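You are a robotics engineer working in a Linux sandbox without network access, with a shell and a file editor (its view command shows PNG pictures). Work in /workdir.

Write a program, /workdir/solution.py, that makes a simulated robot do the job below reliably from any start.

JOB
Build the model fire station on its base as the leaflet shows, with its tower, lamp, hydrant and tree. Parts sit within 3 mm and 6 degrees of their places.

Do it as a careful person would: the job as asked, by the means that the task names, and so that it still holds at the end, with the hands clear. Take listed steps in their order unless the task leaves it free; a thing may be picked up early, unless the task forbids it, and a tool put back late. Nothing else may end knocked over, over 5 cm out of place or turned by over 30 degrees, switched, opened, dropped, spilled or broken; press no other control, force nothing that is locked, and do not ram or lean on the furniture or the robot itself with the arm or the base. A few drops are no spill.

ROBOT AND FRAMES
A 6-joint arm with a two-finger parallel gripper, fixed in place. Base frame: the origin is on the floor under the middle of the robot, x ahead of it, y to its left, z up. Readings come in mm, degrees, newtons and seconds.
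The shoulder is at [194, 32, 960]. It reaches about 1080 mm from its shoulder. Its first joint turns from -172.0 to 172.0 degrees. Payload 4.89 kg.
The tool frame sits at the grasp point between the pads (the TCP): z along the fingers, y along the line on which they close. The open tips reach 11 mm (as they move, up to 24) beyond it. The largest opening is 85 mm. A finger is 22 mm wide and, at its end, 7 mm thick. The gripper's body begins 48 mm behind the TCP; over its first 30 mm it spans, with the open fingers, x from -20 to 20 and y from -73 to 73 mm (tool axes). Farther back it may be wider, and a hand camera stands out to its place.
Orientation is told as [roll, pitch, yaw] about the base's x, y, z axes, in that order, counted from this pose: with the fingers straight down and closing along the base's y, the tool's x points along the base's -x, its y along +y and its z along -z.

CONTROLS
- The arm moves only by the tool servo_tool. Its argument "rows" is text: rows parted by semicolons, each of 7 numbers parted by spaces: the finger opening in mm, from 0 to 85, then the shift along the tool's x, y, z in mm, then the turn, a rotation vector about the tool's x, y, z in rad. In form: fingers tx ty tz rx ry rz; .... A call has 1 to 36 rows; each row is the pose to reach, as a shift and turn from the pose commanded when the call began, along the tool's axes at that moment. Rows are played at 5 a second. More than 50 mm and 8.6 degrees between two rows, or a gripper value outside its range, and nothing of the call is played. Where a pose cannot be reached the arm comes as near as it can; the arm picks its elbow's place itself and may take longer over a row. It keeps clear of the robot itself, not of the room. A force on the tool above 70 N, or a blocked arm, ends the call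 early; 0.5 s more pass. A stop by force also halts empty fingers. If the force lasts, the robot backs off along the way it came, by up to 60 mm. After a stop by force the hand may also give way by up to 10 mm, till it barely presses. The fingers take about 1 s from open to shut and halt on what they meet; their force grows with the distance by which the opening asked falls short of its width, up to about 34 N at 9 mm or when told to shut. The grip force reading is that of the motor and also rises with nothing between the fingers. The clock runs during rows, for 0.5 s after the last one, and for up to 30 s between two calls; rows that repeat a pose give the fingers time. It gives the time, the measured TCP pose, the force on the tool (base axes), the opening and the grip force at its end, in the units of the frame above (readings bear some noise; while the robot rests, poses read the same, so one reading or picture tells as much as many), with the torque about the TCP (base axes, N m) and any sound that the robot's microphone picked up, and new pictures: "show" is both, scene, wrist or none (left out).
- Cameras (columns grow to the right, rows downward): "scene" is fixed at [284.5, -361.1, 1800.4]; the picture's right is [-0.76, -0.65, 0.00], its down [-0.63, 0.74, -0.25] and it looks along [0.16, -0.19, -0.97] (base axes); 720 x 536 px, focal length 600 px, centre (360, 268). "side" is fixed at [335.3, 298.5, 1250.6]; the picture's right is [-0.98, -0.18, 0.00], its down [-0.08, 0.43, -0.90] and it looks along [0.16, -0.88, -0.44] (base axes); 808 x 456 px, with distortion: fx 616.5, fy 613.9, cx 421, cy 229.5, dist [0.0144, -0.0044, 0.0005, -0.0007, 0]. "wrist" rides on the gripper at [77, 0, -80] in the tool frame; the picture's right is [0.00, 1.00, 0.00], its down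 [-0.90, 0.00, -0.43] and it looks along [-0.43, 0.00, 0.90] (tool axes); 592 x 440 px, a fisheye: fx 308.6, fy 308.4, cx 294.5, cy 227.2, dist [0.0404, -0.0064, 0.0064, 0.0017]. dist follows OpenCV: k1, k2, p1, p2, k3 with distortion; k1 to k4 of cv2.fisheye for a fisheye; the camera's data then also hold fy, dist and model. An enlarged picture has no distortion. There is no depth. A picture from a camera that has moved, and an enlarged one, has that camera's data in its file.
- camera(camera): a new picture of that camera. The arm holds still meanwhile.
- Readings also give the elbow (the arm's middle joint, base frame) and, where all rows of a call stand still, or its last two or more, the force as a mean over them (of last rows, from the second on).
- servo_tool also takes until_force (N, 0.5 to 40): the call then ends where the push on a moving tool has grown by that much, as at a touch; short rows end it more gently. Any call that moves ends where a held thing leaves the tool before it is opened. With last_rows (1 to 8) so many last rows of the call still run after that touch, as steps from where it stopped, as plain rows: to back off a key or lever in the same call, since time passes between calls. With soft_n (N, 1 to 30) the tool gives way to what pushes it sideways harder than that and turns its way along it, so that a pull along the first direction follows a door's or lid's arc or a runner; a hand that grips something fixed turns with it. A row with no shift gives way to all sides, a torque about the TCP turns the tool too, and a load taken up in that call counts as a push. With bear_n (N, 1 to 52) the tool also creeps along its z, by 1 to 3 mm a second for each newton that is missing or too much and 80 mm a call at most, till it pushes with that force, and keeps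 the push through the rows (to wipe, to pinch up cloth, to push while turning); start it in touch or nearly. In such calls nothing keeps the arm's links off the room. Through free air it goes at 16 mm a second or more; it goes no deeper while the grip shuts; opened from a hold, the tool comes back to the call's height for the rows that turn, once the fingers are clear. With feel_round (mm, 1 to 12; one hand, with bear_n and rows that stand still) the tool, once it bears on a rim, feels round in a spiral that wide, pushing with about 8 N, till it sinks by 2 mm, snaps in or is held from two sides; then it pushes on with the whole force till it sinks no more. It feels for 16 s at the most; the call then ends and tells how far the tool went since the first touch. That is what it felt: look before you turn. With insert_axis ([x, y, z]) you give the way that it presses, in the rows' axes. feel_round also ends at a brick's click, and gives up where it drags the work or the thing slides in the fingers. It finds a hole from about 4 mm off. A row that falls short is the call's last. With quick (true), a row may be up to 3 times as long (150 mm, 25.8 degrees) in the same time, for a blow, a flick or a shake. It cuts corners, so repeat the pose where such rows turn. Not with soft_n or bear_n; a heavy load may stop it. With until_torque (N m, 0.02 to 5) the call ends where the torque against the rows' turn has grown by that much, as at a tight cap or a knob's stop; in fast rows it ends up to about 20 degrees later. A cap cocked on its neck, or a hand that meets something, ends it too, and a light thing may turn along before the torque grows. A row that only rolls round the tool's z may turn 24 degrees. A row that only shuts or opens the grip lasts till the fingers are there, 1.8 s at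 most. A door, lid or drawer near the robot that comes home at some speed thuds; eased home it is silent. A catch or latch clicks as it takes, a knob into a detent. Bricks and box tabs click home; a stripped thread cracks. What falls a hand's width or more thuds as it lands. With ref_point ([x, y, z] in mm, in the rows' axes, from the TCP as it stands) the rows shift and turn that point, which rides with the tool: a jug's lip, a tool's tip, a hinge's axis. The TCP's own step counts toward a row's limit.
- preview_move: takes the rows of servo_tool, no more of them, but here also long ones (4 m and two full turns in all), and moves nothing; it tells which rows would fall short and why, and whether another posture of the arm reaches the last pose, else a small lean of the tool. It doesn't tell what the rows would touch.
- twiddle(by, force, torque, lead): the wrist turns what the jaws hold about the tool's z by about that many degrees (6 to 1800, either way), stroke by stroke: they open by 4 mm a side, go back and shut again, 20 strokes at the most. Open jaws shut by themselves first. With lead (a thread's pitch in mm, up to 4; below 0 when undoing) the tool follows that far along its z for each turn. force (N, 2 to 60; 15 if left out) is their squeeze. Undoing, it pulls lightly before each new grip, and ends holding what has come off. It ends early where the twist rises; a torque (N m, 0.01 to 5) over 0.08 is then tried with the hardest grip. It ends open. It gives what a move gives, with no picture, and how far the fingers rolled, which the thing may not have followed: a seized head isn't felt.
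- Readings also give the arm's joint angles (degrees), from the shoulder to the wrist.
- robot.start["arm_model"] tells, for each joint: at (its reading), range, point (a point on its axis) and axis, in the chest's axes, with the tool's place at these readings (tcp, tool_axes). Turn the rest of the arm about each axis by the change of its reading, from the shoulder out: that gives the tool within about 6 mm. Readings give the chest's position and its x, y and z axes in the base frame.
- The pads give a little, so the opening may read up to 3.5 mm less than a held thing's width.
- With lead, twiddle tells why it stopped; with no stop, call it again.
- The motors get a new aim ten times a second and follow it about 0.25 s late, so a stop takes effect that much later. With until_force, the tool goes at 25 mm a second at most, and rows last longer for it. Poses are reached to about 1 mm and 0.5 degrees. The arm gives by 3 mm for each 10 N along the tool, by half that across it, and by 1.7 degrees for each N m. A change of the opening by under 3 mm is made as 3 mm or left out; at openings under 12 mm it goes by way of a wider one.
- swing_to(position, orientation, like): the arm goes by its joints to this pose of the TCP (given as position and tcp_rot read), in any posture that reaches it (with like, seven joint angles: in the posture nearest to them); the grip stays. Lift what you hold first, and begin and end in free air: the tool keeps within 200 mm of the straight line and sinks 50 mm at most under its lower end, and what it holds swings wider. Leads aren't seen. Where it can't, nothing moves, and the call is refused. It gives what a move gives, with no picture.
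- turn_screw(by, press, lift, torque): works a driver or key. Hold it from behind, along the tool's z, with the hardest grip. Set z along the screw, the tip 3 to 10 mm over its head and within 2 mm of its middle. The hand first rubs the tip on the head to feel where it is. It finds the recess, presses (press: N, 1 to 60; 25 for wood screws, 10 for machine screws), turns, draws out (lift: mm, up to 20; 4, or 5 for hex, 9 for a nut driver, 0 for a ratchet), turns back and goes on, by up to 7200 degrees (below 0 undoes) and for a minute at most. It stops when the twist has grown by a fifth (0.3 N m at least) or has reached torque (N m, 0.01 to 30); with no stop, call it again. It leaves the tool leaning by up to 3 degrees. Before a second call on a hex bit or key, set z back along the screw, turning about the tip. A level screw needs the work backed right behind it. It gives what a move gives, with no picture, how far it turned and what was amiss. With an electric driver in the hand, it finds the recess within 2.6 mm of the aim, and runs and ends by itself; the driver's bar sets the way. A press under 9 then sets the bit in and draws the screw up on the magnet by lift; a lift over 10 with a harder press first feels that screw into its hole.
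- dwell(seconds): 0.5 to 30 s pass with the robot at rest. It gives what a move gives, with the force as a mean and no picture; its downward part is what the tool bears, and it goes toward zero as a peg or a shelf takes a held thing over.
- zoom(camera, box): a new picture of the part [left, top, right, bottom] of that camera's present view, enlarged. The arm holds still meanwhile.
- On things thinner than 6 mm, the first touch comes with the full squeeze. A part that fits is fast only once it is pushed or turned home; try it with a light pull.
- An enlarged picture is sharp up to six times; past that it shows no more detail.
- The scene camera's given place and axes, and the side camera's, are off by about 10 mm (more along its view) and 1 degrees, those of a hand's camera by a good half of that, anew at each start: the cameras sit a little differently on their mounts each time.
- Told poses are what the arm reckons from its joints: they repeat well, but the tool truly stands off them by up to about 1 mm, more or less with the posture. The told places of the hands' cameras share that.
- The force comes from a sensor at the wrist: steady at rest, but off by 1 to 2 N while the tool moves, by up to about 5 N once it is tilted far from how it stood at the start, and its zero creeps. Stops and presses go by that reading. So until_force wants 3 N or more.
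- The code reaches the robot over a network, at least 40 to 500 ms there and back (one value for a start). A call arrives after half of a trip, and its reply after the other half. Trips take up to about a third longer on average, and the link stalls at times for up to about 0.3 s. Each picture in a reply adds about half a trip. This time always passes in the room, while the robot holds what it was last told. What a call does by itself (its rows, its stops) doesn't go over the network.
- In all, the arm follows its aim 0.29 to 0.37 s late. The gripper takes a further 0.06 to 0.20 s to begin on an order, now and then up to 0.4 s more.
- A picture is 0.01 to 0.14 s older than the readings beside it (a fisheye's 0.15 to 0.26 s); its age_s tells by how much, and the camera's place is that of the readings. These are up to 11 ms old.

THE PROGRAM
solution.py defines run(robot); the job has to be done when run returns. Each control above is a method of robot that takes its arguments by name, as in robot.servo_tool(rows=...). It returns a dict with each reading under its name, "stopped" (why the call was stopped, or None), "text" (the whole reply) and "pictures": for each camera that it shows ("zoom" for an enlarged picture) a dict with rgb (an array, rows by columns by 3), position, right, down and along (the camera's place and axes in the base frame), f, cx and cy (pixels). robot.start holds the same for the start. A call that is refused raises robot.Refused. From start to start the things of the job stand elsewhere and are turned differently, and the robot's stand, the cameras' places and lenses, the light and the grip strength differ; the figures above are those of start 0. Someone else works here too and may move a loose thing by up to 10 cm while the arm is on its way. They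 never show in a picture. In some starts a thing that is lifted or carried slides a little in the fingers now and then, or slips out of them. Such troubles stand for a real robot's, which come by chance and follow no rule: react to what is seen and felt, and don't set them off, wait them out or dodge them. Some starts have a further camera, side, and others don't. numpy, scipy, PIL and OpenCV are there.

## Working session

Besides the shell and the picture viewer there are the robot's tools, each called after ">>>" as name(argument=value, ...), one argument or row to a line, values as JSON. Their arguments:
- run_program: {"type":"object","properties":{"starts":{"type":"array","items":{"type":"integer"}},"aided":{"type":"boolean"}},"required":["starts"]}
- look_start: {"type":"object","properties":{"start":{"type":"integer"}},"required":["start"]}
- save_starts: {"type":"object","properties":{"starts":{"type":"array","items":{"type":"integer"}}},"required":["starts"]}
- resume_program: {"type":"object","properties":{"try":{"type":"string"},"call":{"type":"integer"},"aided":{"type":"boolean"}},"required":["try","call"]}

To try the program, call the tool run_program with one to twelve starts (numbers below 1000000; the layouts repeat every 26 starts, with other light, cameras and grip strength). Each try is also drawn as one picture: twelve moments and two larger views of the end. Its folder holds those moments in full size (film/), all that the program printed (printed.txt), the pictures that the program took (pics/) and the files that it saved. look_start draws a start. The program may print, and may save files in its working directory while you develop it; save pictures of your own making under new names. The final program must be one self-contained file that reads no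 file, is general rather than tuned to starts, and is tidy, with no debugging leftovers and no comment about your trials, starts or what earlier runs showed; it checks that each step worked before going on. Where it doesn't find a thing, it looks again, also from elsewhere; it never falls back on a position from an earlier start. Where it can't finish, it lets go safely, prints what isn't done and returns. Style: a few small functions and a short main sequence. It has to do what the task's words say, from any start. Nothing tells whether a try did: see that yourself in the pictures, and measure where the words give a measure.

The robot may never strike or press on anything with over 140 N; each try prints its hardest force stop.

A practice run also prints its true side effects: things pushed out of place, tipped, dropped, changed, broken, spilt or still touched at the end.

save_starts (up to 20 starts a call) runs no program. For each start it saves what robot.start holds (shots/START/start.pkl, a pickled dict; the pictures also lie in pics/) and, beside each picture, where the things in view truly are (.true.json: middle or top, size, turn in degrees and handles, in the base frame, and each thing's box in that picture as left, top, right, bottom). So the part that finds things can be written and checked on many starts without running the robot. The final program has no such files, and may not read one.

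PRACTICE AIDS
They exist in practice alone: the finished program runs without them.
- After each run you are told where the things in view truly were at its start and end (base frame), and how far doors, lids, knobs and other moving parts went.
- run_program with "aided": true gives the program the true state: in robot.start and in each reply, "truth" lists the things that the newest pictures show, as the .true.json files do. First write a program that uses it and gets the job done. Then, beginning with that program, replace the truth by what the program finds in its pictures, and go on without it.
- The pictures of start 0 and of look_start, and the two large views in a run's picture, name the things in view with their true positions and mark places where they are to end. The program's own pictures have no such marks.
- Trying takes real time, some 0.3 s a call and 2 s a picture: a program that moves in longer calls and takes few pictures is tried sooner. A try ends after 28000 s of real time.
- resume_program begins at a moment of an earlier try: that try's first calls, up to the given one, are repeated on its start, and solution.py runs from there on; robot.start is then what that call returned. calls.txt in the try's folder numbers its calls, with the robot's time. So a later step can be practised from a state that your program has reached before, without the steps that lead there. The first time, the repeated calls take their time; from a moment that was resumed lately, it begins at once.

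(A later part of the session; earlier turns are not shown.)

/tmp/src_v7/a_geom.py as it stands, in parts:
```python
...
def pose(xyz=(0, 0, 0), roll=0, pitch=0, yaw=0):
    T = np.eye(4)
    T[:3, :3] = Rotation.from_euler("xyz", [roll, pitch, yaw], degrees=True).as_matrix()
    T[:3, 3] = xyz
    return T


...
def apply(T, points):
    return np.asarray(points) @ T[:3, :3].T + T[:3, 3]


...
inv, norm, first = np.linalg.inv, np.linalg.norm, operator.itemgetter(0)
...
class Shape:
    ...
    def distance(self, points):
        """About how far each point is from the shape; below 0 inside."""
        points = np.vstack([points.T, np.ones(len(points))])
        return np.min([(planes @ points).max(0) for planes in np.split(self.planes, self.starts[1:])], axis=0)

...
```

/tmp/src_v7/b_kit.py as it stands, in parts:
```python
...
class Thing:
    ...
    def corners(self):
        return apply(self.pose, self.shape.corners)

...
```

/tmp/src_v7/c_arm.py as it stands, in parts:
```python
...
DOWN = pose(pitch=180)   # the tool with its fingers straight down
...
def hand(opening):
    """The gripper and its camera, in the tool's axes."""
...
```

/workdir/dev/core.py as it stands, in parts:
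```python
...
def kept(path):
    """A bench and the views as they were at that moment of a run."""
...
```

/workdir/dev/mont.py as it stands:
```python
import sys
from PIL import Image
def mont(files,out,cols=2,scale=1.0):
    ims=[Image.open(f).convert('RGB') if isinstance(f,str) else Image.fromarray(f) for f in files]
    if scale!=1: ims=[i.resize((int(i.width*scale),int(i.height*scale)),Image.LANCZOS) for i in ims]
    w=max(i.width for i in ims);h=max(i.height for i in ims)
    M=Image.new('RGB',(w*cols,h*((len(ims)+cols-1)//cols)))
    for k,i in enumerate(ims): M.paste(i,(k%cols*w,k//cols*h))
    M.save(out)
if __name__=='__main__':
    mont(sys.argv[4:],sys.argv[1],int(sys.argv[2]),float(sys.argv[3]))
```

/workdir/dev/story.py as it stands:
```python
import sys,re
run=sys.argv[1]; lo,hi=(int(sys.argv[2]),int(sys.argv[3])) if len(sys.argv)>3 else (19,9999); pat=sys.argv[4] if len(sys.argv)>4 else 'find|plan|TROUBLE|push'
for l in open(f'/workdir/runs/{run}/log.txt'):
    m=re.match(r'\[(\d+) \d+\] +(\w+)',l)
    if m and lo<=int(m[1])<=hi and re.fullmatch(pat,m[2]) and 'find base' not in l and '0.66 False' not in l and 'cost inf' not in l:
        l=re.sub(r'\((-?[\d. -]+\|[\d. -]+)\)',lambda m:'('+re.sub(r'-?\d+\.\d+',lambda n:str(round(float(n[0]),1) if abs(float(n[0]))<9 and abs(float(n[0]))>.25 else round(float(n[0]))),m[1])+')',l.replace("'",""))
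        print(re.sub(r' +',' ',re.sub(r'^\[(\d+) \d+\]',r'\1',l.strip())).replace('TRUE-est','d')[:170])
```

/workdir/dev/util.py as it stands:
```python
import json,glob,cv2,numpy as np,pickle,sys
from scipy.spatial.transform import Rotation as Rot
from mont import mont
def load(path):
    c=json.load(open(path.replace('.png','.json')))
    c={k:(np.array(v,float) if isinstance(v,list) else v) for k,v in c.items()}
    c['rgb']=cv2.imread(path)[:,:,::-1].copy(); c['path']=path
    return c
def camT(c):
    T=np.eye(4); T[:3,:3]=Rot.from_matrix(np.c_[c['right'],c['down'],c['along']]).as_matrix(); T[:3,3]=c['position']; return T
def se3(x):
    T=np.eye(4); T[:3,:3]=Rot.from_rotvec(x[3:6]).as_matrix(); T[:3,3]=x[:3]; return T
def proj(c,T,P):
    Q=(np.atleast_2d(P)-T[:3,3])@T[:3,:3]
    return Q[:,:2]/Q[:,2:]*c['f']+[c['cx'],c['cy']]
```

>>> run_program(
  starts=[299,303,312,313,315,316,317,319,320,321],
  aided=true,
)

```text
start 299: the program ran to its end; ended at 1248 s after 450 calls; force stops 0; side effects: none; picture: runs/044_start299/film.png
truly, at the start (base frame, mm): diorama base middle [700.0, -446.0, 803.0], turned -90.0 degrees; long brick wall middle [773.0, -201.0, 790.0], turned -90.0 degrees; short brick wall middle [698.0, -246.0, 790.0], turned -90.0 degrees; short brick wall middle [698.0, -146.0, 790.0], turned -90.0 degrees; red bay door middle [621.0, -246.0, 774.0], turned -90.0 degrees; red bay door middle [621.0, -146.0, 774.0], turned -90.0 degrees; name wall middle [548.0, -381.0, 764.0], turned -90.0 degrees; station roof middle [719.0, -692.0, 761.0], turned 94.0 degrees; hose tower middle [533.0, -541.0, 803.0], turned -133.0 degrees; belfry middle [483.0, -727.0, 767.0], turned 29.0 degrees; green spire middle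 [595.0, -784.0, 765.0], turned 33.0 degrees; street lamp middle [663.0, -190.0, 782.0], turned -142.0 degrees; hydrant middle [572.0, -431.0, 757.0], turned -139.0 degrees; model tree middle [619.0, -661.0, 783.0], turned -175.0 degrees; black work board middle [642.0, -446.0, 749.0], turned -90.0 degrees
truly, at the end (base frame, mm): diorama base middle [700.0, -446.0, 803.0], turned -90.0 degrees; long brick wall middle [763.0, -411.0, 810.0], turned -90.0 degrees; short brick wall middle [724.0, -341.0, 810.0], turned 0.0 degrees; short brick wall middle [724.0, -481.0, 810.0], turned 0.0 degrees; red bay door middle [686.0, -376.0, 794.0], turned -90.0 degrees; red bay door middle [686.0, -446.0, 794.0], turned -90.0 degrees; name wall middle [686.0, -411.0, 836.0], turned -90.0 degrees; station roof middle [724.0, -411.0, 865.0], turned 90.0 degrees; hose tower middle [742.0, -538.0, 823.0], turned 180.0 degrees; belfry middle [742.0, -539.0, 891.0], turned 0.0 degrees; green spire middle [742.0, -539.0, 920.0], turned 90.0 degrees; street lamp middle [641.0, -334.0, 802.0], turned -102.0 degrees; hydrant middle [639.0, -490.0, 777.0], turned -149.0 degrees; model tree middle [657.0, -542.0, 803.0], turned -84.0 degrees; black work board middle [642.0, -446.0, 749.0], turned -90.0 degrees; leaflet middle [964.0, -477.0, 873.0], turned -87.0 degrees
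Looking again: the arm was stopped on its way, or lost what it held
Not done: nothing

start 303: the program ran to its end; ended at 1119 s after 455 calls; force stops 0; side effects: none; picture: runs/044_start303/film.png
truly, at the start (base frame, mm): diorama base middle [597.0, -397.0, 803.0], turned -90.0 degrees; long brick wall middle [669.0, -152.0, 790.0], turned -90.0 degrees; short brick wall middle [594.0, -197.0, 790.0], turned -90.0 degrees; short brick wall middle [594.0, -97.0, 790.0], turned -90.0 degrees; red bay door middle [517.0, -197.0, 774.0], turned -90.0 degrees; red bay door middle [517.0, -97.0, 774.0], turned -90.0 degrees; name wall middle [444.0, -332.0, 764.0], turned -90.0 degrees; station roof middle [622.0, -696.0, 761.0], turned 105.0 degrees; hose tower middle [480.0, -649.0, 803.0], turned -140.0 degrees; belfry middle [385.0, -585.0, 767.0], turned 162.0 degrees; green spire middle [356.0, -696.0, 763.0], turned 157.0 degrees; street lamp middle [375.0, -531.0, 782.0], turned -168.0 degrees; hydrant middle [362.0, -497.0, 749.0], turned 96.0 degrees; model tree middle [391.0, -381.0, 783.0], turned -68.0 degrees; black work board middle [539.0, -397.0, 749.0], turned -90.0 degrees
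truly, at the end (base frame, mm): diorama base middle [597.0, -397.0, 803.0], turned -90.0 degrees; long brick wall middle [659.0, -362.0, 810.0], turned -90.0 degrees; short brick wall middle [620.0, -292.0, 810.0], turned 0.0 degrees; short brick wall middle [620.0, -432.0, 810.0], turned 0.0 degrees; red bay door middle [582.0, -327.0, 794.0], turned -90.0 degrees; red bay door middle [582.0, -397.0, 794.0], turned -90.0 degrees; name wall middle [581.0, -362.0, 836.0], turned -90.0 degrees; station roof middle [620.0, -362.0, 865.0], turned 90.0 degrees; hose tower middle [639.0, -489.0, 823.0], turned -90.0 degrees; belfry middle [639.0, -489.0, 891.0], turned -180.0 degrees; green spire middle [640.0, -489.0, 920.0], turned 90.0 degrees; street lamp middle [536.0, -285.0, 802.0], turned -72.0 degrees; hydrant middle [535.0, -441.0, 777.0], turned 61.0 degrees; model tree middle [553.0, -493.0, 803.0], turned 165.0 degrees; black work board middle [539.0, -397.0, 749.0], turned -90.0 degrees; leaflet middle [858.0, -486.0, 873.0], turned -95.0 degrees
Not done: nothing

start 312: the program ran to its end; ended at 1258 s after 455 calls; force stops 0; side effects: none; picture: runs/044_start312/film.png
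truly, at the start (base frame, mm): diorama base middle [594.0, -489.0, 803.0], turned -89.0 degrees; long brick wall middle [662.0, -243.0, 790.0], turned -89.0 degrees; short brick wall middle [588.0, -289.0, 790.0], turned -89.0 degrees; short brick wall middle [586.0, -189.0, 790.0], turned -89.0 degrees; red bay door middle [511.0, -290.0, 774.0], turned -89.0 degrees; red bay door middle [509.0, -190.0, 774.0], turned -89.0 degrees; name wall middle [440.0, -426.0, 764.0], turned -89.0 degrees; station roof middle [636.0, -822.0, 761.0], turned 70.0 degrees; hose tower middle [402.0, -732.0, 803.0], turned -106.0 degrees; belfry middle [443.0, -856.0, 767.0], turned -34.0 degrees; green spire middle [354.0, -599.0, 763.0], turned -113.0 degrees; street lamp middle [367.0, -315.0, 782.0], turned 110.0 degrees; hydrant middle [370.0, -513.0, 757.0], turned -38.0 degrees; model tree middle [528.0, -830.0, 783.0], turned -94.0 degrees; black work board middle [536.0, -490.0, 749.0], turned -89.0 degrees
truly, at the end (base frame, mm): diorama base middle [557.0, -566.0, 803.0], turned -89.0 degrees; long brick wall middle [619.0, -530.0, 810.0], turned -89.0 degrees; short brick wall middle [579.0, -461.0, 810.0], turned 1.0 degrees; short brick wall middle [581.0, -601.0, 810.0], turned 1.0 degrees; red bay door middle [541.0, -497.0, 794.0], turned -90.0 degrees; red bay door middle [542.0, -567.0, 794.0], turned -89.0 degrees; name wall middle [542.0, -532.0, 836.0], turned -89.0 degrees; station roof middle [580.0, -531.0, 865.0], turned -89.0 degrees; hose tower middle [601.0, -658.0, 823.0], turned -179.0 degrees; belfry middle [601.0, -658.0, 891.0], turned -89.0 degrees; green spire middle [601.0, -657.0, 920.0], turned -179.0 degrees; street lamp middle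 [495.0, -456.0, 802.0], turned 117.0 degrees; hydrant middle [496.0, -611.0, 777.0], turned -58.0 degrees; model tree middle [515.0, -663.0, 803.0], turned 6.0 degrees; black work board middle [536.0, -490.0, 749.0], turned -89.0 degrees; leaflet middle [864.0, -509.0, 873.0], turned -84.0 degrees
Not done: nothing

start 313: the program ran to its end; ended at 1278 s after 452 calls; force stops 0; side effects: none; picture: runs/044_start313/film.png
truly, at the start (base frame, mm): diorama base middle [547.0, -497.0, 803.0], turned -90.0 degrees; long brick wall middle [619.0, -252.0, 790.0], turned -90.0 degrees; short brick wall middle [544.0, -297.0, 790.0], turned -90.0 degrees; short brick wall middle [544.0, -197.0, 790.0], turned -90.0 degrees; red bay door middle [467.0, -297.0, 774.0], turned -90.0 degrees; red bay door middle [467.0, -197.0, 774.0], turned -90.0 degrees; name wall middle [394.0, -432.0, 764.0], turned -90.0 degrees; station roof middle [644.0, -822.0, 761.0], turned 118.0 degrees; hose tower middle [328.0, -530.0, 803.0], turned -176.0 degrees; belfry middle [342.0, -825.0, 767.0], turned -22.0 degrees; green spire middle [454.0, -688.0, 765.0], turned -132.0 degrees; street lamp middle [364.0, -277.0, 782.0], turned 146.0 degrees; model tree middle [364.0, -643.0, 783.0], turned 55.0 degrees; leaflet middle [796.0, -455.0, 873.0], turned -92.0 degrees
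truly, at the end (base frame, mm): diorama base middle [547.0, -497.0, 803.0], turned -90.0 degrees; long brick wall middle [609.0, -462.0, 810.0], turned -90.0 degrees; short brick wall middle [570.0, -392.0, 810.0], turned 0.0 degrees; short brick wall middle [570.0, -532.0, 810.0], turned 0.0 degrees; red bay door middle [532.0, -427.0, 794.0], turned -90.0 degrees; red bay door middle [533.0, -497.0, 794.0], turned -90.0 degrees; name wall middle [532.0, -462.0, 836.0], turned -90.0 degrees; station roof middle [571.0, -462.0, 865.0], turned 90.0 degrees; hose tower middle [590.0, -589.0, 823.0], turned -180.0 degrees; belfry middle [590.0, -589.0, 891.0], turned -90.0 degrees; green spire middle [590.0, -590.0, 920.0], turned -90.0 degrees; street lamp middle [487.0, -385.0, 802.0], turned 95.0 degrees; hydrant middle [485.0, -541.0, 777.0], turned 57.0 degrees; model tree middle [503.0, -593.0, 803.0], turned -12.0 degrees; leaflet middle [796.0, -455.0, 873.0], turned -92.0 degrees; black work board middle [489.0, -497.0, 749.0], turned -90.0 degrees
Looking again: the belfry is not where it was
Not done: nothing

start 315: the program ran to its end; ended at 1095 s after 461 calls; force stops 0; side effects: none; picture: runs/044_start315/film.png
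truly, at the start (base frame, mm): diorama base middle [547.0, -547.0, 803.0], turned -90.0 degrees; long brick wall middle [619.0, -302.0, 790.0], turned -90.0 degrees; short brick wall middle [544.0, -347.0, 790.0], turned -90.0 degrees; short brick wall middle [544.0, -247.0, 790.0], turned -90.0 degrees; red bay door middle [467.0, -347.0, 774.0], turned -90.0 degrees; red bay door middle [467.0, -247.0, 774.0], turned -90.0 degrees; name wall middle [394.0, -482.0, 764.0], turned -90.0 degrees; station roof middle [593.0, -865.0, 761.0], turned 107.0 degrees; hose tower middle [431.0, -920.0, 803.0], turned -8.0 degrees; belfry middle [327.0, -758.0, 767.0], turned -94.0 degrees; green spire middle [408.0, -656.0, 765.0], turned -32.0 degrees; street lamp middle [400.0, -357.0, 782.0], turned 17.0 degrees; hydrant middle [308.0, -612.0, 749.0], turned -153.0 degrees; model tree middle [354.0, -404.0, 783.0], turned -8.0 degrees
truly, at the end (base frame, mm): diorama base middle [547.0, -547.0, 803.0], turned -90.0 degrees; long brick wall middle [609.0, -512.0, 810.0], turned -90.0 degrees; short brick wall middle [570.0, -442.0, 810.0], turned 0.0 degrees; short brick wall middle [571.0, -582.0, 810.0], turned 0.0 degrees; red bay door middle [532.0, -477.0, 794.0], turned -90.0 degrees; red bay door middle [532.0, -547.0, 794.0], turned -89.0 degrees; name wall middle [532.0, -512.0, 836.0], turned -90.0 degrees; station roof middle [569.0, -512.0, 868.0], turned 90.0 degrees; hose tower middle [589.0, -638.0, 823.0], turned 0.0 degrees; belfry middle [589.0, -639.0, 891.0], turned -89.0 degrees; green spire middle [589.0, -639.0, 920.0], turned 1.0 degrees; street lamp middle [487.0, -435.0, 802.0], turned 130.0 degrees; hydrant middle [485.0, -591.0, 777.0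], turned -167.0 degrees; model tree middle [504.0, -643.0, 803.0], turned -7.0 degrees; leaflet middle [818.0, -607.0, 873.0], turned -78.0 degrees; black work board middle [489.0, -547.0, 749.0], turned -90.0 degrees
Looking again: the arm was stopped on its way, or lost what it held
Not done: nothing

start 316: the program ran to its end; ended at 1622 s after 604 calls; force stops 0; side effects: none; picture: runs/044_start316/film.png
truly, at the start (base frame, mm): diorama base middle [497.0, -497.0, 803.0], turned -90.0 degrees; long brick wall middle [569.0, -252.0, 790.0], turned -90.0 degrees; short brick wall middle [494.0, -297.0, 790.0], turned -90.0 degrees; short brick wall middle [494.0, -197.0, 790.0], turned -90.0 degrees; red bay door middle [417.0, -297.0, 774.0], turned -90.0 degrees; red bay door middle [417.0, -197.0, 774.0], turned -90.0 degrees; name wall middle [344.0, -432.0, 764.0], turned -90.0 degrees; station roof middle [587.0, -814.0, 761.0], turned -76.0 degrees; hose tower middle [366.0, -699.0, 803.0], turned -130.0 degrees; belfry middle [454.0, -739.0, 767.0], turned -80.0 degrees; green spire middle [359.0, -861.0, 765.0], turned 5.0 degrees; street lamp middle [317.0, -250.0, 782.0], turned 25.0 degrees; hydrant middle [254.0, -470.0, 749.0], turned 23.0 degrees; model tree middle [344.0, -553.0, 783.0], turned 109.0 degrees
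truly, at the end (base frame, mm): diorama base middle [496.0, -497.0, 803.0], turned -90.0 degrees; long brick wall middle [558.0, -462.0, 810.0], turned -90.0 degrees; short brick wall middle [520.0, -393.0, 810.0], turned 0.0 degrees; short brick wall middle [520.0, -533.0, 810.0], turned 0.0 degrees; red bay door middle [481.0, -427.0, 794.0], turned -90.0 degrees; red bay door middle [481.0, -497.0, 794.0], turned -90.0 degrees; name wall middle [481.0, -462.0, 836.0], turned -90.0 degrees; station roof middle [520.0, -462.0, 865.0], turned -90.0 degrees; hose tower middle [538.0, -589.0, 823.0], turned -90.0 degrees; belfry middle [538.0, -589.0, 891.0], turned -180.0 degrees; green spire middle [538.0, -589.0, 920.0], turned 90.0 degrees; street lamp middle [436.0, -385.0, 802.0], turned 136.0 degrees; hydrant middle [434.0, -541.0, 777.0], turned 17.0 degrees; model tree middle [452.0, -593.0, 803.0], turned 130.0 degrees; black work board middle [439.0, -497.0, 749.0], turned -90.0 degrees; leaflet middle [775.0, -482.0, 873.0], turned -97.0 degrees
Looking again: the right wall does not go down onto its place
Looking again: the arm was stopped on its way, or lost what it held
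Not done: nothing

start 317: the program ran to its end; ended at 980 s after 419 calls; force stops 0; side effects: none; picture: runs/044_start317/film.png
truly, at the start (base frame, mm): diorama base middle [647.0, -497.0, 803.0], turned -90.0 degrees; long brick wall middle [719.0, -252.0, 790.0], turned -90.0 degrees; short brick wall middle [644.0, -297.0, 790.0], turned -90.0 degrees; short brick wall middle [644.0, -197.0, 790.0], turned -90.0 degrees; red bay door middle [567.0, -297.0, 774.0], turned -90.0 degrees; red bay door middle [567.0, -197.0, 774.0], turned -90.0 degrees; name wall middle [494.0, -432.0, 764.0], turned -90.0 degrees; station roof middle [676.0, -829.0, 761.0], turned -112.0 degrees; hose tower middle [421.0, -425.0, 803.0], turned -6.0 degrees; belfry middle [438.0, -514.0, 767.0], turned -138.0 degrees; green spire middle [474.0, -645.0, 765.0], turned -157.0 degrees; street lamp middle [579.0, -701.0, 782.0], turned -60.0 degrees; hydrant middle [569.0, -345.0, 757.0], turned 7.0 degrees; model tree middle [433.0, -788.0, 783.0], turned 178.0 degrees
truly, at the end (base frame, mm): diorama base middle [647.0, -497.0, 803.0], turned -90.0 degrees; long brick wall middle [709.0, -462.0, 810.0], turned -90.0 degrees; short brick wall middle [671.0, -392.0, 810.0], turned 0.0 degrees; short brick wall middle [670.0, -532.0, 810.0], turned 0.0 degrees; red bay door middle [632.0, -427.0, 794.0], turned -90.0 degrees; red bay door middle [632.0, -497.0, 794.0], turned -90.0 degrees; name wall middle [632.0, -462.0, 836.0], turned -90.0 degrees; station roof middle [671.0, -462.0, 865.0], turned -90.0 degrees; hose tower middle [689.0, -589.0, 823.0], turned 0.0 degrees; belfry middle [690.0, -589.0, 891.0], turned -90.0 degrees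; green spire middle [690.0, -589.0, 920.0], turned 0.0 degrees; street lamp middle [587.0, -385.0, 802.0], turned -17.0 degrees; hydrant middle [585.0, -541.0, 777.0], turned 89.0 degrees; model tree middle [603.0, -593.0, 803.0], turned 149.0 degrees; black work board middle [589.0, -497.0, 749.0], turned -90.0 degrees; leaflet middle [886.0, -442.0, 873.0], turned -88.0 degrees
Not done: nothing

start 319: the program ran to its end; ended at 1152 s after 410 calls; force stops 0; side effects: none; picture: runs/044_start319/film.png
truly, at the start (base frame, mm): diorama base middle [541.0, -433.0, 803.0], turned -89.0 degrees; long brick wall middle [607.0, -186.0, 790.0], turned -89.0 degrees; short brick wall middle [533.0, -233.0, 790.0], turned -89.0 degrees; short brick wall middle [531.0, -133.0, 790.0], turned -89.0 degrees; red bay door middle [456.0, -235.0, 774.0], turned -89.0 degrees; red bay door middle [454.0, -135.0, 774.0], turned -89.0 degrees; name wall middle [387.0, -372.0, 764.0], turned -89.0 degrees; station roof middle [593.0, -769.0, 761.0], turned 97.0 degrees; hose tower middle [325.0, -442.0, 803.0], turned 53.0 degrees; belfry middle [420.0, -480.0, 767.0], turned 152.0 degrees; green spire middle [407.0, -785.0, 765.0], turned -31.0 degrees; street lamp middle [367.0, -503.0, 782.0], turned -174.0 degrees; hydrant middle [325.0, -633.0, 757.0], turned -98.0 degrees; model tree middle [346.0, -785.0, 783.0], turned 11.0 degrees; black work board middle [483.0, -434.0, 749.0], turned -89.0 degrees
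truly, at the end (base frame, mm): diorama base middle [541.0, -433.0, 803.0], turned -89.0 degrees; long brick wall middle [603.0, -397.0, 810.0], turned -89.0 degrees; short brick wall middle [562.0, -327.0, 810.0], turned 1.0 degrees; short brick wall middle [566.0, -468.0, 810.0], turned 1.0 degrees; red bay door middle [525.0, -363.0, 794.0], turned -89.0 degrees; red bay door middle [527.0, -433.0, 794.0], turned -89.0 degrees; name wall middle [525.0, -398.0, 836.0], turned -89.0 degrees; station roof middle [564.0, -397.0, 865.0], turned 91.0 degrees; hose tower middle [586.0, -524.0, 823.0], turned -179.0 degrees; belfry middle [586.0, -524.0, 891.0], turned 91.0 degrees; green spire middle [586.0, -524.0, 920.0], turned 2.0 degrees; street lamp middle [479.0, -322.0, 802.0], turned -83.0 degrees; hydrant middle [481.0, -478.0, 777.0], turned 58.0 degrees; model tree middle [500.0, -530.0, 803.0], turned -8.0 degrees; leaflet middle [805.0, -433.0, 873.0], turned -91.0 degrees; black work board middle [483.0, -434.0, 749.0], turned -89.0 degrees
Not done: nothing

start 320: the program ran to its end; ended at 986 s after 418 calls; force stops 0; side effects: none; picture: runs/044_start320/film.png
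truly, at the start (base frame, mm): diorama base middle [697.0, -397.0, 803.0], turned -90.0 degrees; long brick wall middle [769.0, -152.0, 790.0], turned -90.0 degrees; short brick wall middle [694.0, -197.0, 790.0], turned -90.0 degrees; short brick wall middle [694.0, -97.0, 790.0], turned -90.0 degrees; red bay door middle [617.0, -197.0, 774.0], turned -90.0 degrees; red bay door middle [617.0, -97.0, 774.0], turned -90.0 degrees; name wall middle [544.0, -332.0, 764.0], turned -90.0 degrees; station roof middle [750.0, -736.0, 761.0], turned -176.0 degrees; hose tower middle [470.0, -537.0, 803.0], turned 6.0 degrees; belfry middle [619.0, -771.0, 767.0], turned -137.0 degrees; green spire middle [631.0, -609.0, 765.0], turned 82.0 degrees; street lamp middle [507.0, -221.0, 782.0], turned 59.0 degrees; hydrant middle [579.0, -437.0, 757.0], turned -127.0 degrees; model tree middle [538.0, -491.0, 783.0], turned -55.0 degrees
truly, at the end (base frame, mm): diorama base middle [697.0, -397.0, 803.0], turned -90.0 degrees; long brick wall middle [759.0, -362.0, 810.0], turned -90.0 degrees; short brick wall middle [720.0, -292.0, 810.0], turned 0.0 degrees; short brick wall middle [721.0, -432.0, 810.0], turned 0.0 degrees; red bay door middle [682.0, -327.0, 794.0], turned -90.0 degrees; red bay door middle [682.0, -397.0, 794.0], turned -90.0 degrees; name wall middle [682.0, -362.0, 836.0], turned -90.0 degrees; station roof middle [721.0, -362.0, 865.0], turned -90.0 degrees; hose tower middle [739.0, -489.0, 823.0], turned 0.0 degrees; belfry middle [740.0, -489.0, 891.0], turned 180.0 degrees; green spire middle [740.0, -489.0, 920.0], turned -180.0 degrees; street lamp middle [637.0, -285.0, 802.0], turned -12.0 degrees; hydrant middle [635.0, -441.0,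 777.0], turned -129.0 degrees; model tree middle [653.0, -493.0, 803.0], turned 110.0 degrees; black work board middle [639.0, -397.0, 749.0], turned -90.0 degrees; leaflet middle [952.0, -346.0, 873.0], turned -82.0 degrees
Not done: nothing

start 321: the program ran to its end; ended at 998 s after 415 calls; force stops 0; side effects: none; picture: runs/044_start321/film.png
truly, at the start (base frame, mm): diorama base middle [497.0, -497.0, 803.0], turned -90.0 degrees; long brick wall middle [569.0, -252.0, 790.0], turned -90.0 degrees; short brick wall middle [494.0, -297.0, 790.0], turned -90.0 degrees; short brick wall middle [494.0, -197.0, 790.0], turned -90.0 degrees; red bay door middle [417.0, -297.0, 774.0], turned -90.0 degrees; red bay door middle [417.0, -197.0, 774.0], turned -90.0 degrees; name wall middle [344.0, -432.0, 764.0], turned -90.0 degrees; station roof middle [561.0, -777.0, 761.0], turned 6.0 degrees; hose tower middle [298.0, -440.0, 803.0], turned 75.0 degrees; belfry middle [409.0, -736.0, 767.0], turned -70.0 degrees; green spire middle [278.0, -803.0, 765.0], turned -166.0 degrees; street lamp middle [320.0, -312.0, 782.0], turned 118.0 degrees; hydrant middle [394.0, -481.0, 757.0], turned 168.0 degrees; model tree middle [377.0, -677.0, 783.0], turned 124.0 degrees
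truly, at the end (base frame, mm): diorama base middle [497.0, -497.0, 803.0], turned -90.0 degrees; long brick wall middle [559.0, -462.0, 810.0], turned -90.0 degrees; short brick wall middle [520.0, -392.0, 810.0], turned 0.0 degrees; short brick wall middle [521.0, -532.0, 810.0], turned 0.0 degrees; red bay door middle [482.0, -427.0, 794.0], turned -90.0 degrees; red bay door middle [482.0, -497.0, 794.0], turned -90.0 degrees; name wall middle [482.0, -462.0, 836.0], turned 90.0 degrees; station roof middle [521.0, -462.0, 865.0], turned -90.0 degrees; hose tower middle [540.0, -589.0, 823.0], turned 90.0 degrees; belfry middle [540.0, -589.0, 891.0], turned -90.0 degrees; green spire middle [540.0, -589.0, 920.0], turned 180.0 degrees; street lamp middle [437.0, -384.0, 802.0], turned -168.0 degrees; hydrant middle [435.0, -541.0, 777.0], turned 153.0 degrees; model tree middle [453.0, -593.0, 803.0], turned 114.0 degrees; leaflet middle [738.0, -487.0, 873.0], turned -88.0 degrees; black work board middle [439.0, -497.0, 749.0], turned -90.0 degrees
Not done: nothing
```

```bash
cd /workdir; sort -n /tmp/mem.txt | tail -1; python3 dev/rep.py runs/044_start31[356] runs/044_start299 | cut -c1-190 | grep -v "cost inf"; grep -n "roof" runs/044_start315/log.txt | cut -c1-170
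```

```text
2885
== runs/044_start313
   [218 617] known right door 0.26 0.43
   [279 779] measure belfry (-0.10 0.24 -0.00 | 0.00 -0.00 -0.01) 0.03 TRUE-est [ 24.8 -82.8   1.2] tilt 0
   [279 779] TROUBLE the belfry is not where it was []
   [296 826] stock belfry 0.23 1.00
   [302 852] known right door 0.28 0.47
== runs/044_start315
   [71 200] hold 6.0 0.34 0.02 0.05 | 0.11 -0.05 0.04 q0.99; TRUE-est [-1.7 -0.2  1.4] tilt 0
   [109 285]   lower 4 (0.55 -0.57 5.44 | -0.04 -0.11 0.09) [ 0.9 -0.3  3. ] 6.0 []
   [110 287]   lower -6 (0.32 -0.62 5.48 | -0.06 -0.13 0.11) [ 0.8 -0.8  1.2] 6.0 [stopped in row 5: the force on the tool ]
   [257 607]   lower -6 (0.05 0.53 11.69 | -0.20 0.01 -0.14) [-0.9 -0.9  1. ] 38.0 [stopped in row 7: the force on the tool ]
   [259 609] hold 38.0 -0.19 -0.09 0.04 | -0.03 0.14 0.03 q0.82; -0.22 -0.03 1.95 | -0.02 0.39 0.03 q0.89; TRUE-est [-0.5 -1.3 -0.8] tilt 2
   [313 722] TROUBLE the arm was stopped on its way, or lost what it held [stopped in row 5: the held thing left th]
   call 313 ['stopped in row 5: the held thing left the tool; the commanded pose is now the measured one']
== runs/044_start316
   [101 297] hold 6.8 0.19 0.08 0.12 | 0.00 -0.12 0.11 q0.45; TRUE-est [ -4.7   5.6 -34.9] tilt 41
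   [112 318]   lower 80.5 (-0.19 2.81 87.12 | 0.80 0.12 -0.04) [0.4 5.  1.8] 7.6 [stopped in row 4: the force on the tool ]
   [114 320] hold 6.0 -0.01 -0.02 0.01 | 0.27 -0.08 -0.07 q0.67; -0.17 0.02 -2.08 | 0.30 0.15 -0.08 q0.74; TRUE-est [  5.7  -0.5 -22. ] tilt 36
   [122 337]   lower 4 (1.51 -0.94 61.47 | -0.21 -0.35 0.22) [ 2.4 -0.2  1.4] 6.0 [stopped in row 11: the force on the tool]
   [123 340]   lower 4 (1.16 -1.05 61.08 | -0.21 0.01 0.20) [ 2.  -0.2  1.4] 6.0 [stopped in row 7: the force on the tool ]
   [125 342] hold 6.0 0.08 0.21 0.05 | 0.35 0.11 0.11 q0.77; TRUE-est [6.1 0.1 3.9] tilt 36
   [130 354]   lower 4 (-0.11 -0.13 61.78 | -0.01 -0.13 0.07) [ 2.2 -0.6  1.6] 6.0 [stopped in row 11: the force on the tool]
   [131 356]   lower 4 (0.35 -0.30 61.22 | 0.01 -0.09 0.05) [ 1.5 -0.1  1.7] 6.0 [stopped in row 8: the force on the tool ]
   [133 359] hold 6.0 -0.06 0.00 -0.02 | 0.22 0.12 0.06 q0.81; TRUE-est [6.4 0.3 3.8] tilt 36
   [139 372]   lower 4 (2.21 -0.79 60.34 | -0.15 -0.04 0.08) [ 2.2 -0.1  1.3] 6.0 [stopped in row 12: the force on the tool]
   [140 375]   lower 4 (2.93 -0.94 59.68 | -0.13 0.07 0.06) [ 1.5 -0.5  1. ] 6.0 [stopped in row 8: the force on the tool ]
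   [142 378] hold 6.0 -0.03 0.02 0.04 | 0.07 0.09 0.01 q0.81; TRUE-est [ 5.6 -0.2  3.9] tilt 36
   [148 391]   lower 4 (1.33 -1.41 60.96 | -0.15 -0.29 0.06) [1.  0.  0.6] 6.0 [stopped in row 11: the force on the tool]
   [149 394]   lower 4 (1.93 -1.38 60.51 | -0.15 -0.32 0.07) [1.4 0.  0.6] 6.0 [stopped in row 7: the force on the tool ]
   [151 396] hold 6.0 -0.00 -0.02 0.06 | -0.06 0.05 -0.00 q0.85; TRUE-est [5.7 0.6 4. ] tilt 36
   [155 406]   lower 4 (1.49 -0.30 60.74 | -0.18 -0.37 0.05) [ 2.4 -0.9  1. ] 6.0 [stopped in row 11: the force on the tool]
   [156 408]   lower 4 (0.48 -0.31 60.89 | -0.34 0.17 -0.09) [ 0.9 -0.3  1.7] 6.0 [stopped in row 7: the force on the tool ]
   [160 424] hold 6.0 0.02 -0.12 0.01 | -0.13 0.01 -0.13 q0.55; 0.40 -0.21 15.53 | -0.08 -0.35 -0.15 q0.77; TRUE-est [ 0.3 -6.2  1.1] tilt 36
   [163 432]   lower -6 (0.11 -0.15 4.93 | -0.08 0.12 0.02) [ 0.8 -0.3  0.4] 6.0 [stopped in row 16: the force on the tool]
   [165 434] hold 6.0 0.10 0.04 0.00 | 0.07 -0.07 -0.07 q0.81; TRUE-est [ 0.6 -6.3 16.5] tilt 37
   [170 445]   lower -6 (-0.05 0.12 10.38 | 0.14 -0.13 -0.02) [ 0.5 -0.2  0.4] 6.0 [stopped in row 9: the force on the tool ]
   [172 447] hold 6.0 0.10 -0.13 0.02 | -0.18 -0.14 -0.08 q0.81; TRUE-est [ 0.2 -6.4 10.9] tilt 37
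   [178 460]   lower -6 (-1.18 -0.25 9.96 | -0.05 0.01 0.06) [ 0.2 -0.3  0.5] 6.0 [stopped in row 9: the force on the tool ]
   [180 462] hold 6.0 0.01 0.08 -0.01 | 0.04 -0.14 0.07 q0.84; TRUE-est [-0.2 -6.5 11.5] tilt 37
   [182 468]   lower -6 (1.09 -0.21 9.69 | -0.08 -0.13 -0.02) [ 0.6 -0.3  0.4] 6.0 [stopped in row 10: the force on the tool]
   [184 470] hold 6.0 0.10 0.04 0.01 | 0.08 -0.03 0.03 q0.86; TRUE-est [-0.  -5.7 11.2] tilt 37
   [191 488] TROUBLE the right wall does not go down onto its place []
   [216 558] plan right wall cost 8.8 ((-14.38 0.00 71.97 | 180.00 60.00 180.00), 30, (550.02 -117.09 748.13 | 0.00 0.00 0.00))
   [289 750] hold 6.0 0.13 -0.00 0.05 | -0.05 0.03 -0.01 q0.75; -0.14 -0.02 2.82 | -0.06 -0.30 0.01 q0.92; TRUE-est [-0.5  0.6 -1.9] tilt 1
   [367 953] known right door 0.28 0.46
   [454 1180] TROUBLE the arm was stopped on its way, or lost what it held [stopped in row 20: the held thing left t, heard: thud]
   call 454 ['heard: thud', 'stopped in row 20: the held thing left the tool; the commanded pose is now the measured on']
== runs/044_start299
   [100 296] hold 6.0 0.11 0.15 0.06 | 0.15 -0.02 -0.07 q0.81; 0.14 0.08 5.58 | 0.11 -0.04 0.00 q0.87; TRUE-est [-0.  -0.2 -5.3] tilt 0
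   [187 511] TROUBLE the arm was stopped on its way, or lost what it held [stopped in row 5: the held thing left th]
   call 187 ['stopped in row 5: the held thing left the tool; the commanded pose is now the measured one']
11:[25 61] find roof 6 0.66 False
53:[25 61] find roof 6 0.64 ('(593.99 -865.11 747.86 | -0.00 -0.00 107.41)', 'TRUE-est [-1.   0.1  0.6] tilt 0')
151:[211 503] find roof 2 0.71 ('(593.69 -865.00 747.34 | -0.00 0.00 107.47)', 'TRUE-est [-0.7  0.   1.2] tilt 0')
152:[211 503] plan roof cost 4.4 ('(-9.68 0.00 34.77 | 180.00 30.00 180.00)', 52, '(570.61 -511.81 851.92 | 0.09 0.02 -89.97)')
154:[216 518] measure roof (0.00 -0.26 0.18 | 0.03 0.01 -0.07) 0.77 TRUE-est [-0.7  0.   1.2] tilt 0
156:[221 526] measure roof (-0.34 -0.47 0.76 | 0.07 0.02 -0.04) 0.71 TRUE-est [-0.4  0.1  1. ] tilt 0
161:[234 553] measure roof (0.26 0.27 0.32 | 0.07 0.03 0.09) 0.91 TRUE-est [ 0.3 -0.3  0.6] tilt 0
208:[330 764] stock roof 0.87 1.00
286:[461 1094] stock roof 0.85 0.98
```

```bash
cd /workdir; sed -n 157,161p runs/044_start315/log.txt | cut -c1-250; python3 - <<'E'
import json
last=None
for l in open('/workdir/runs/044_start315/replies.txt'):
    r=json.loads(l)
    t=[(t['centre'],t['yaw'],t['tilt'],t['foot_top_z']) for t in r.get('truth') or [] if t['name']=='station roof']
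    if r['n']>226 and t and t!=last: print(r['n'],t,r.get('position'),r.get('stopped')); last=t
E
python3 dev/story.py 044_start315 300 470 'find|plan|TROUBLE|push|lower' | cut -c1-150; python3 dev/story.py 044_start316 94 116 '.*' | cut -c1-170;  grep "^\[101 " runs/044_start316/log.txt | cut -c1-330; cd dev; R=../runs/044_start316; python3 mont.py v.png 3 0.7 $R/s0101*.jpg $R/s0114*.jpg $R/s0125*.jpg
```

```text
[224 536] hold 28.0 (0.04 -0.02 -0.07 | 0.02 -0.02 -0.00) 0.81 (0.05 -0.02 -0.11 | 0.02 -0.04 -0.01) 0.78 (0.05 -0.02 -0.11 | 0.01 -0.06 -0.01) 0.75 (0.05 -0.02 -0.10 | 0.01 -0.04 -0.01) 0.76 (0.05 -0.02 -0.11 | 0.01 -0.05 -0.01) 0.73 TRUE-est [0.3 0
[225 536] measure base (-0.08 0.07 0.02 | 0.00 0.00 -0.01) 0.91 TRUE-est [-0.1 -0.2  0.5] tilt 0
[229 543]   settled (-0.17 0.19 10.43 | 0.12 -0.21 0.13) [-0.4 -0.3 -0.3]
[230 547]   lower -6 (0.30 0.07 0.26 | 0.04 -0.18 0.12) [-0.9 -0.2  0.1] 28.0 ['stopped in row 16: the force on the tool']
[234 553] measure roof (0.26 0.27 0.32 | 0.07 0.03 0.09) 0.91 TRUE-est [ 0.3 -0.3  0.6] tilt 0
227 [([571.0, -512.0, 875.0], 90.0, 0, [862.0, 888.0])] [571.2, -501.9, 896.3] None
228 [([571.0, -512.0, 875.0], 90.0, 0, [861.0, 888.0])] [571.2, -502.1, 896.0] None
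230 [([571.0, -512.0, 865.0], 90.0, 0, [852.0, 878.0])] [570.9, -502.1, 886.4] stopped in row 16: the force on the tool changed by as much as was asked; the commanded pose now lies on the row's line, as far along as the tool got
436 [([569.0, -512.0, 868.0], 90.0, 4, [852.0, 884.0])] [487.6, -434.5, 833.1] stopped in row 18: the force on the tool changed by as much as was asked; the commanded pose now lies on the row's line, as far along as the tool got
301 find spire 2 0.95 ((408 -656 748 | 0 0 148), d [-0.5 -0. -3.5] tilt 0)
301 plan spire cost 0.3 ((0 0 23 | 180 0 180), 64, (589 -639 903 | 0 0 0))
313 TROUBLE the arm was stopped on its way, or lost what it held [stopped in row 5: the held thing left th]
330 find spire 6 0.74 ((410 -660 747 | 0 0 -131), d [-0.8 0.5 -2.6] tilt 0)
334 find spire 2 0.95 ((409 -660 748 | 0 0 -131), d [-0.4 0.8 -3.2] tilt 0)
334 plan spire cost 0.9 ((0 0 23 | 180 0 180), 64, (589 -639 902 | 0 0 -90))
351 lower -6 (0.4 0.3 1.0 | 0 0 0) [-0.6 -1.2 1.9] 40.0 [stopped in row 17: the force on the tool]
360 find tree 2 0.71 ((354 -404 748 | 0 0 -76), d [-0.2 0.1 0.5] tilt 0)
360 plan tree cost 0.3 ((0 0 45 | 180 0 180), 58.3, (504 -643 768 | 0 0 -135))
379 lower -6 (0 0 0 | 0 0 0) [ 0. -1.2 1.4] 35.2 [stopped in row 18: the force on the tool]
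388 find hydrant 2 0.96 ((308 -612 740 | 0 0 -61), d [-0.3 0.1 0.7] tilt 0)
388 plan hydrant cost 6.3 ((-7.5 0 29 | 180 22 180), 36, (485 -591 768 | 0 0 -15))
407 lower -6 (0 -0.4 0 | 0 0 0) [-0.1 -0.6 1. ] 12.4 [stopped in row 16: the force on the tool]
416 find lamp 2 0.95 ((401 -357 747 | 0 0 126), d [-0.7 0.3 0.3] tilt 0)
416 plan lamp cost 0.3 ((0 0 66 | 180 0 180), 37, (488 -435 768 | 0 0 -15))
436 lower -6 (-0.4 0 -0.7 | 0 0 0.3) [-0.5 -1.3 1.7] 13.6 [stopped in row 18: the force on the tool]
96 gripped 6.0 [ 0.6 -0.2 0.2] 22.7
97 measure right wall (-0.3 0 0 | 0 0.3 0) 0.97 d [-0.2 -0.2 0.6] tilt 0
101 hold 6.8 (0 0 0 | 0 0 0) 0.45 (0 0 7.9 | 0 0 0) 0.41 (-0.3 0 2.4 | 0 -2.8 0) 0.38 (0.6 0 30 | 0 0 0) 0.39 (-0.5 0 31 | 0 -1.1 0) 0.37 d [ -4.7 5.6 -34.9] tilt 41
102 measure base (-0.3 0 0 | 0 0 0) 0.79 d [-0.5 0. 0.1] tilt 0
111 settled (0 0.4 87 | 0 0 0) [17.1 3.3 26.4]
112 lower 80.5 (0 2.8 87 | 0.8 0 0) [0.4 5. 1.8] 7.6 [stopped in row 4: the force on the tool ]
114 hold 6.0 (0 0 0 | 0.3 0 0) 0.67 (0 0 -2.1 | 0.3 0 0) 0.74 (0 0 13 | 0.4 6.9 0) 0.71 (0 0 26 | 0 0 0) 0.76 (2.6 0 22 | 0.3 7.4 0) 0.66 d [ 5.7 -0.5 -22. ] tilt 36
115 measure base (0.3 -1.0 0 | 0 0 0) 0.79 d [-1.6 -0.3 0.1] tilt 0
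[101 297] hold 6.8 (0.19 0.08 0.12 | 0.00 -0.12 0.11) 0.45 (0.06 0.04 7.89 | 0.01 -0.04 0.11) 0.41 (-0.35 0.07 2.35 | -0.03 -2.82 0.14) 0.38 (0.56 0.10 29.63 | 0.01 -0.06 -0.01) 0.39 (-0.45 -0.08 30.60 | 0.09 -1.07 -0.02) 0.37 TRUE-est [ -4.7   5.6 -34.9] tilt 41
```

View /workdir/dev/v.png

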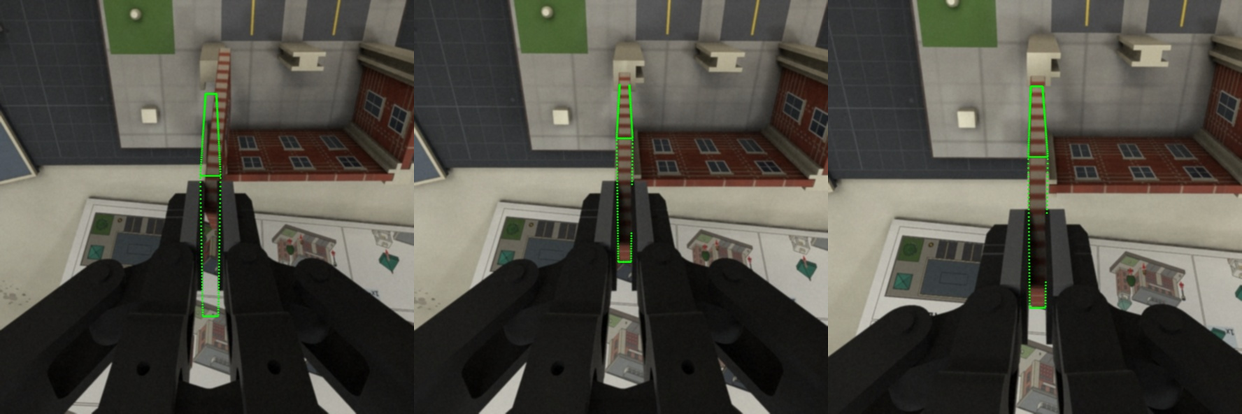

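```bash
cd /workdir; python3 - <<'E'
import json
for l in open('/workdir/runs/044_start315/replies.txt'):
    r=json.loads(l)
    t=[(t['centre'],t['tilt']) for t in r.get('truth') or [] if t['name']=='station roof']
    if 424<r['n']<443: print(r['n'],t,r.get('position'),r.get('tcp_rot'),r.get('ft_force'),r.get('ft_torque'),r.get('grip_width'))
E
python3 dev/story.py 044_start315 424 442 '.*' | cut -c1-130; ls runs/044_start315/pics | tail -50 | grep png | xargs; ls runs/044_start315/film; tail -32 runs/044_start315/calls.txt | head -16 | xargs
```

```text
425 [([571.0, -512.0, 865.0], 0)] [399.2, -356.4, 813.2] [0.0, 0.0, -128.7] [-0.1, -1.0, 1.5] [0.14, 0.03, 0.02] 13.6
426 [([571.0, -512.0, 865.0], 0)] None None None None None
427 [([571.0, -512.0, 865.0], 0)] [399.4, -356.4, 833.5] [0.0, 0.0, -128.7] [0.2, -1.3, 0.5] [0.18, 0.08, -0.01] 13.6
428 [([571.0, -512.0, 865.0], 0)] [487.9, -433.7, 904.3] [-0.8, 0.1, -15.1] [-0.4, -0.9, 0.6] [0.1, 0.01, 0.0] 13.6
429 [([571.0, -512.0, 865.0], 0)] [487.9, -433.9, 865.7] [-0.7, 0.1, -15.1] [-0.9, -1.3, 1.2] [0.18, -0.07, 0.02] 13.6
430 [([571.0, -512.0, 865.0], 0)] None None None None None
431 [([571.0, -512.0, 865.0], 0)] None None None None None
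432 [([571.0, -512.0, 865.0], 0)] [488.1, -434.3, 845.7] [-0.8, 0.0, -15.1] [-0.3, -0.8, 1.3] [0.12, 0.02, 0.02] 13.6
433 [([571.0, -512.0, 865.0], 0)] [488.0, -434.2, 845.7] [-0.9, 0.1, -15.1] [-0.1, -0.4, 1.0] [0.05, 0.04, 0.01] 13.6
434 [([571.0, -512.0, 865.0], 0)] [487.9, -434.3, 845.9] [-0.9, 0.1, -15.1] [-0.7, -1.1, 1.1] [0.17, -0.05, 0.01] 13.6
435 [([571.0, -512.0, 865.0], 0)] [487.7, -434.5, 845.9] [-0.8, 0.1, -14.9] [0.1, -0.8, 0.9] [0.11, 0.07, 0.0] 13.6
436 [([569.0, -512.0, 868.0], 4)] [487.6, -434.5, 833.1] [-0.8, 0.1, -14.9] [-0.5, -1.3, 1.7] [0.07, 0.01, 0.02] 13.6
437 [([569.0, -512.0, 868.0], 4)] [487.6, -434.5, 833.2] [-0.8, 0.1, -14.9] [-0.6, -1.6, 1.5] [0.13, 0.02, 0.02] 13.6
438 [([569.0, -512.0, 868.0], 4)] [487.6, -434.5, 833.2] [-0.8, 0.1, -14.9] [-0.2, -0.5, 1.7] [0.07, 0.03, 0.02] 23.2
439 [([569.0, -512.0, 868.0], 4)] [487.4, -434.6, 878.1] [-0.8, 0.1, -14.9] [0.1, -1.3, 0.4] [0.18, 0.05, -0.01] 23.2
440 [([569.0, -512.0, 868.0], 4)] None None None None None
441 [([569.0, -512.0, 868.0], 4)] [487.5, -434.4, 992.6] [-0.8, 0.1, -14.9] [0.0, -0.9, 0.8] [0.12, 0.05, -0.01] 23.2
442 [([569.0, -512.0, 868.0], 4)] [470.8, -810.5, 1017.7] [-0.1, 20.0, 92.1] [-1.0, -0.5, 0.8] [0.1, -0.08, 0.04] 85.2
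425 gripped 13.6 [-0.1 -1. 1.5] 17.2
426 measure lamp (0 0 0 | 0.8 0 0) 0.93 d [0.2 0.1 0.3] tilt 1
430 hold 13.6 (0 0 0 | 0 0 0) 0.88 (0 0 0 | 0 0 0) 0.84 (0 0 0 | 0 0 0) 0.81 (0 0 0 | 0 0 0) 0.82 (-1.0 0 13 | 0 -6.6 0) 0.43 d [-
431 measure base (0.5 0 0 | 0 0 0) 0.91 d [-0.8 -0.4 0.6] tilt 0
435 settled (0 0 12 | 0 0 0) [ 0.1 -0.8 0.9]
436 lower -6 (-0.4 0 -0.7 | 0 0 0.3) [-0.5 -1.3 1.7] 13.6 [stopped in row 18: the force on the tool]
440 measure lamp (-0.8 -0.3 0 | 0 0 0) 0.97 d [-0.9 0.1 -0.2] tilt 0
481_wrist.png 482_wrist.png 483_wrist.png 486_wrist.png 487_zoom.png 489_wrist.png 490_zoom.png 491_wrist.png 492_zoom.png 493_wrist.png 495_zoom.png 496_wrist.png 497_zoom.png 498_wrist.png 499_zoom.png 500_wrist.png 501_zoom.png 502_wrist.png 503_zoom.png 504_wrist.png 505_zoom.png 506_wrist.png 507_zoom.png 508_wrist.png 510_zoom.png
00_0s.png
01_23s.png
02_96s.png
03_133s.png
04_199s.png
05_249s.png
06_363s.png
07_454s.png
08_633s.png
09_792s.png
10_1036s.png
11_1095s.png
430 1001.3 s zoom 431 1001.7 s zoom 432 1003.4 s servo_tool 433 1005.0 s servo_tool 434 1006.6 s servo_tool 435 1008.2 s servo_tool 436 1012.5 s servo_tool 437 1014.7 s dwell 438 1016.2 s servo_tool 439 1018.4 s servo_tool 440 1018.5 s zoom 441 1020.4 s servo_tool 442 1026.5 s servo_tool 443 1026.7 s zoom 444 1031.2 s servo_tool 445 1031.4 s zoom
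```

```bash
cd /workdir/dev; R=../runs/044_start315; python3 - <<'E'
import json,glob
for f in sorted(glob.glob('/workdir/runs/044_start315/pics/48[2-6]*.json')): print(f[-16:],json.load(open(f))['position'])
from core import *
b,by,views,d=kept('../runs/044_start315/k0461.pkl')
for z in (845.9,840,836,833.1,830):
    T=pose((487.6,-434.5,z),-.8,.1,-14.9)@DOWN
    P=apply(inv(T)@by['roof'].pose,np.vstack([by['roof'].shape.skin,by['roof'].shape.corners])); D=hand(14).distance(P); print(z,D.min().round(1),P[D.argmin()].round(1))
print(apply(inv(T)@by['roof'].pose,by['roof'].shape.corners[:8]).round(1))
E
python3 mont.py v.png 2 1.0 $R/pics/483_wrist.png $R/pics/486_wrist.png $R/film/10_1036s.png  $R/pics/508_wrist.png
```

```text
s/482_wrist.json [413.8, -414.1, 925.2]
s/483_wrist.json [413.5, -414.1, 912.1]
s/486_wrist.json [413.7, -414.3, 957.5]
845.9 11.4 [-30.9  11.8 -14.7]
840 10.9 [-30.9  11.8 -20.6]
836 10.9 [-30.9  11.7 -24.6]
833.1 10.9 [-30.9  11.7 -27.5]
830 10.9 [-30.9  11.6 -30.6]
[[ -31.8   11.4  -22.3]
 [-126.9   37.3  -22.9]
 [ -74.3 -144.9  -20.1]
 [-169.5 -119.   -20.7]
 [ -31.8   11.3  -30.5]
 [-126.9   37.1  -31.1]
 [ -74.3 -145.   -28.3]
 [-169.4 -119.2  -28.9]]
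```

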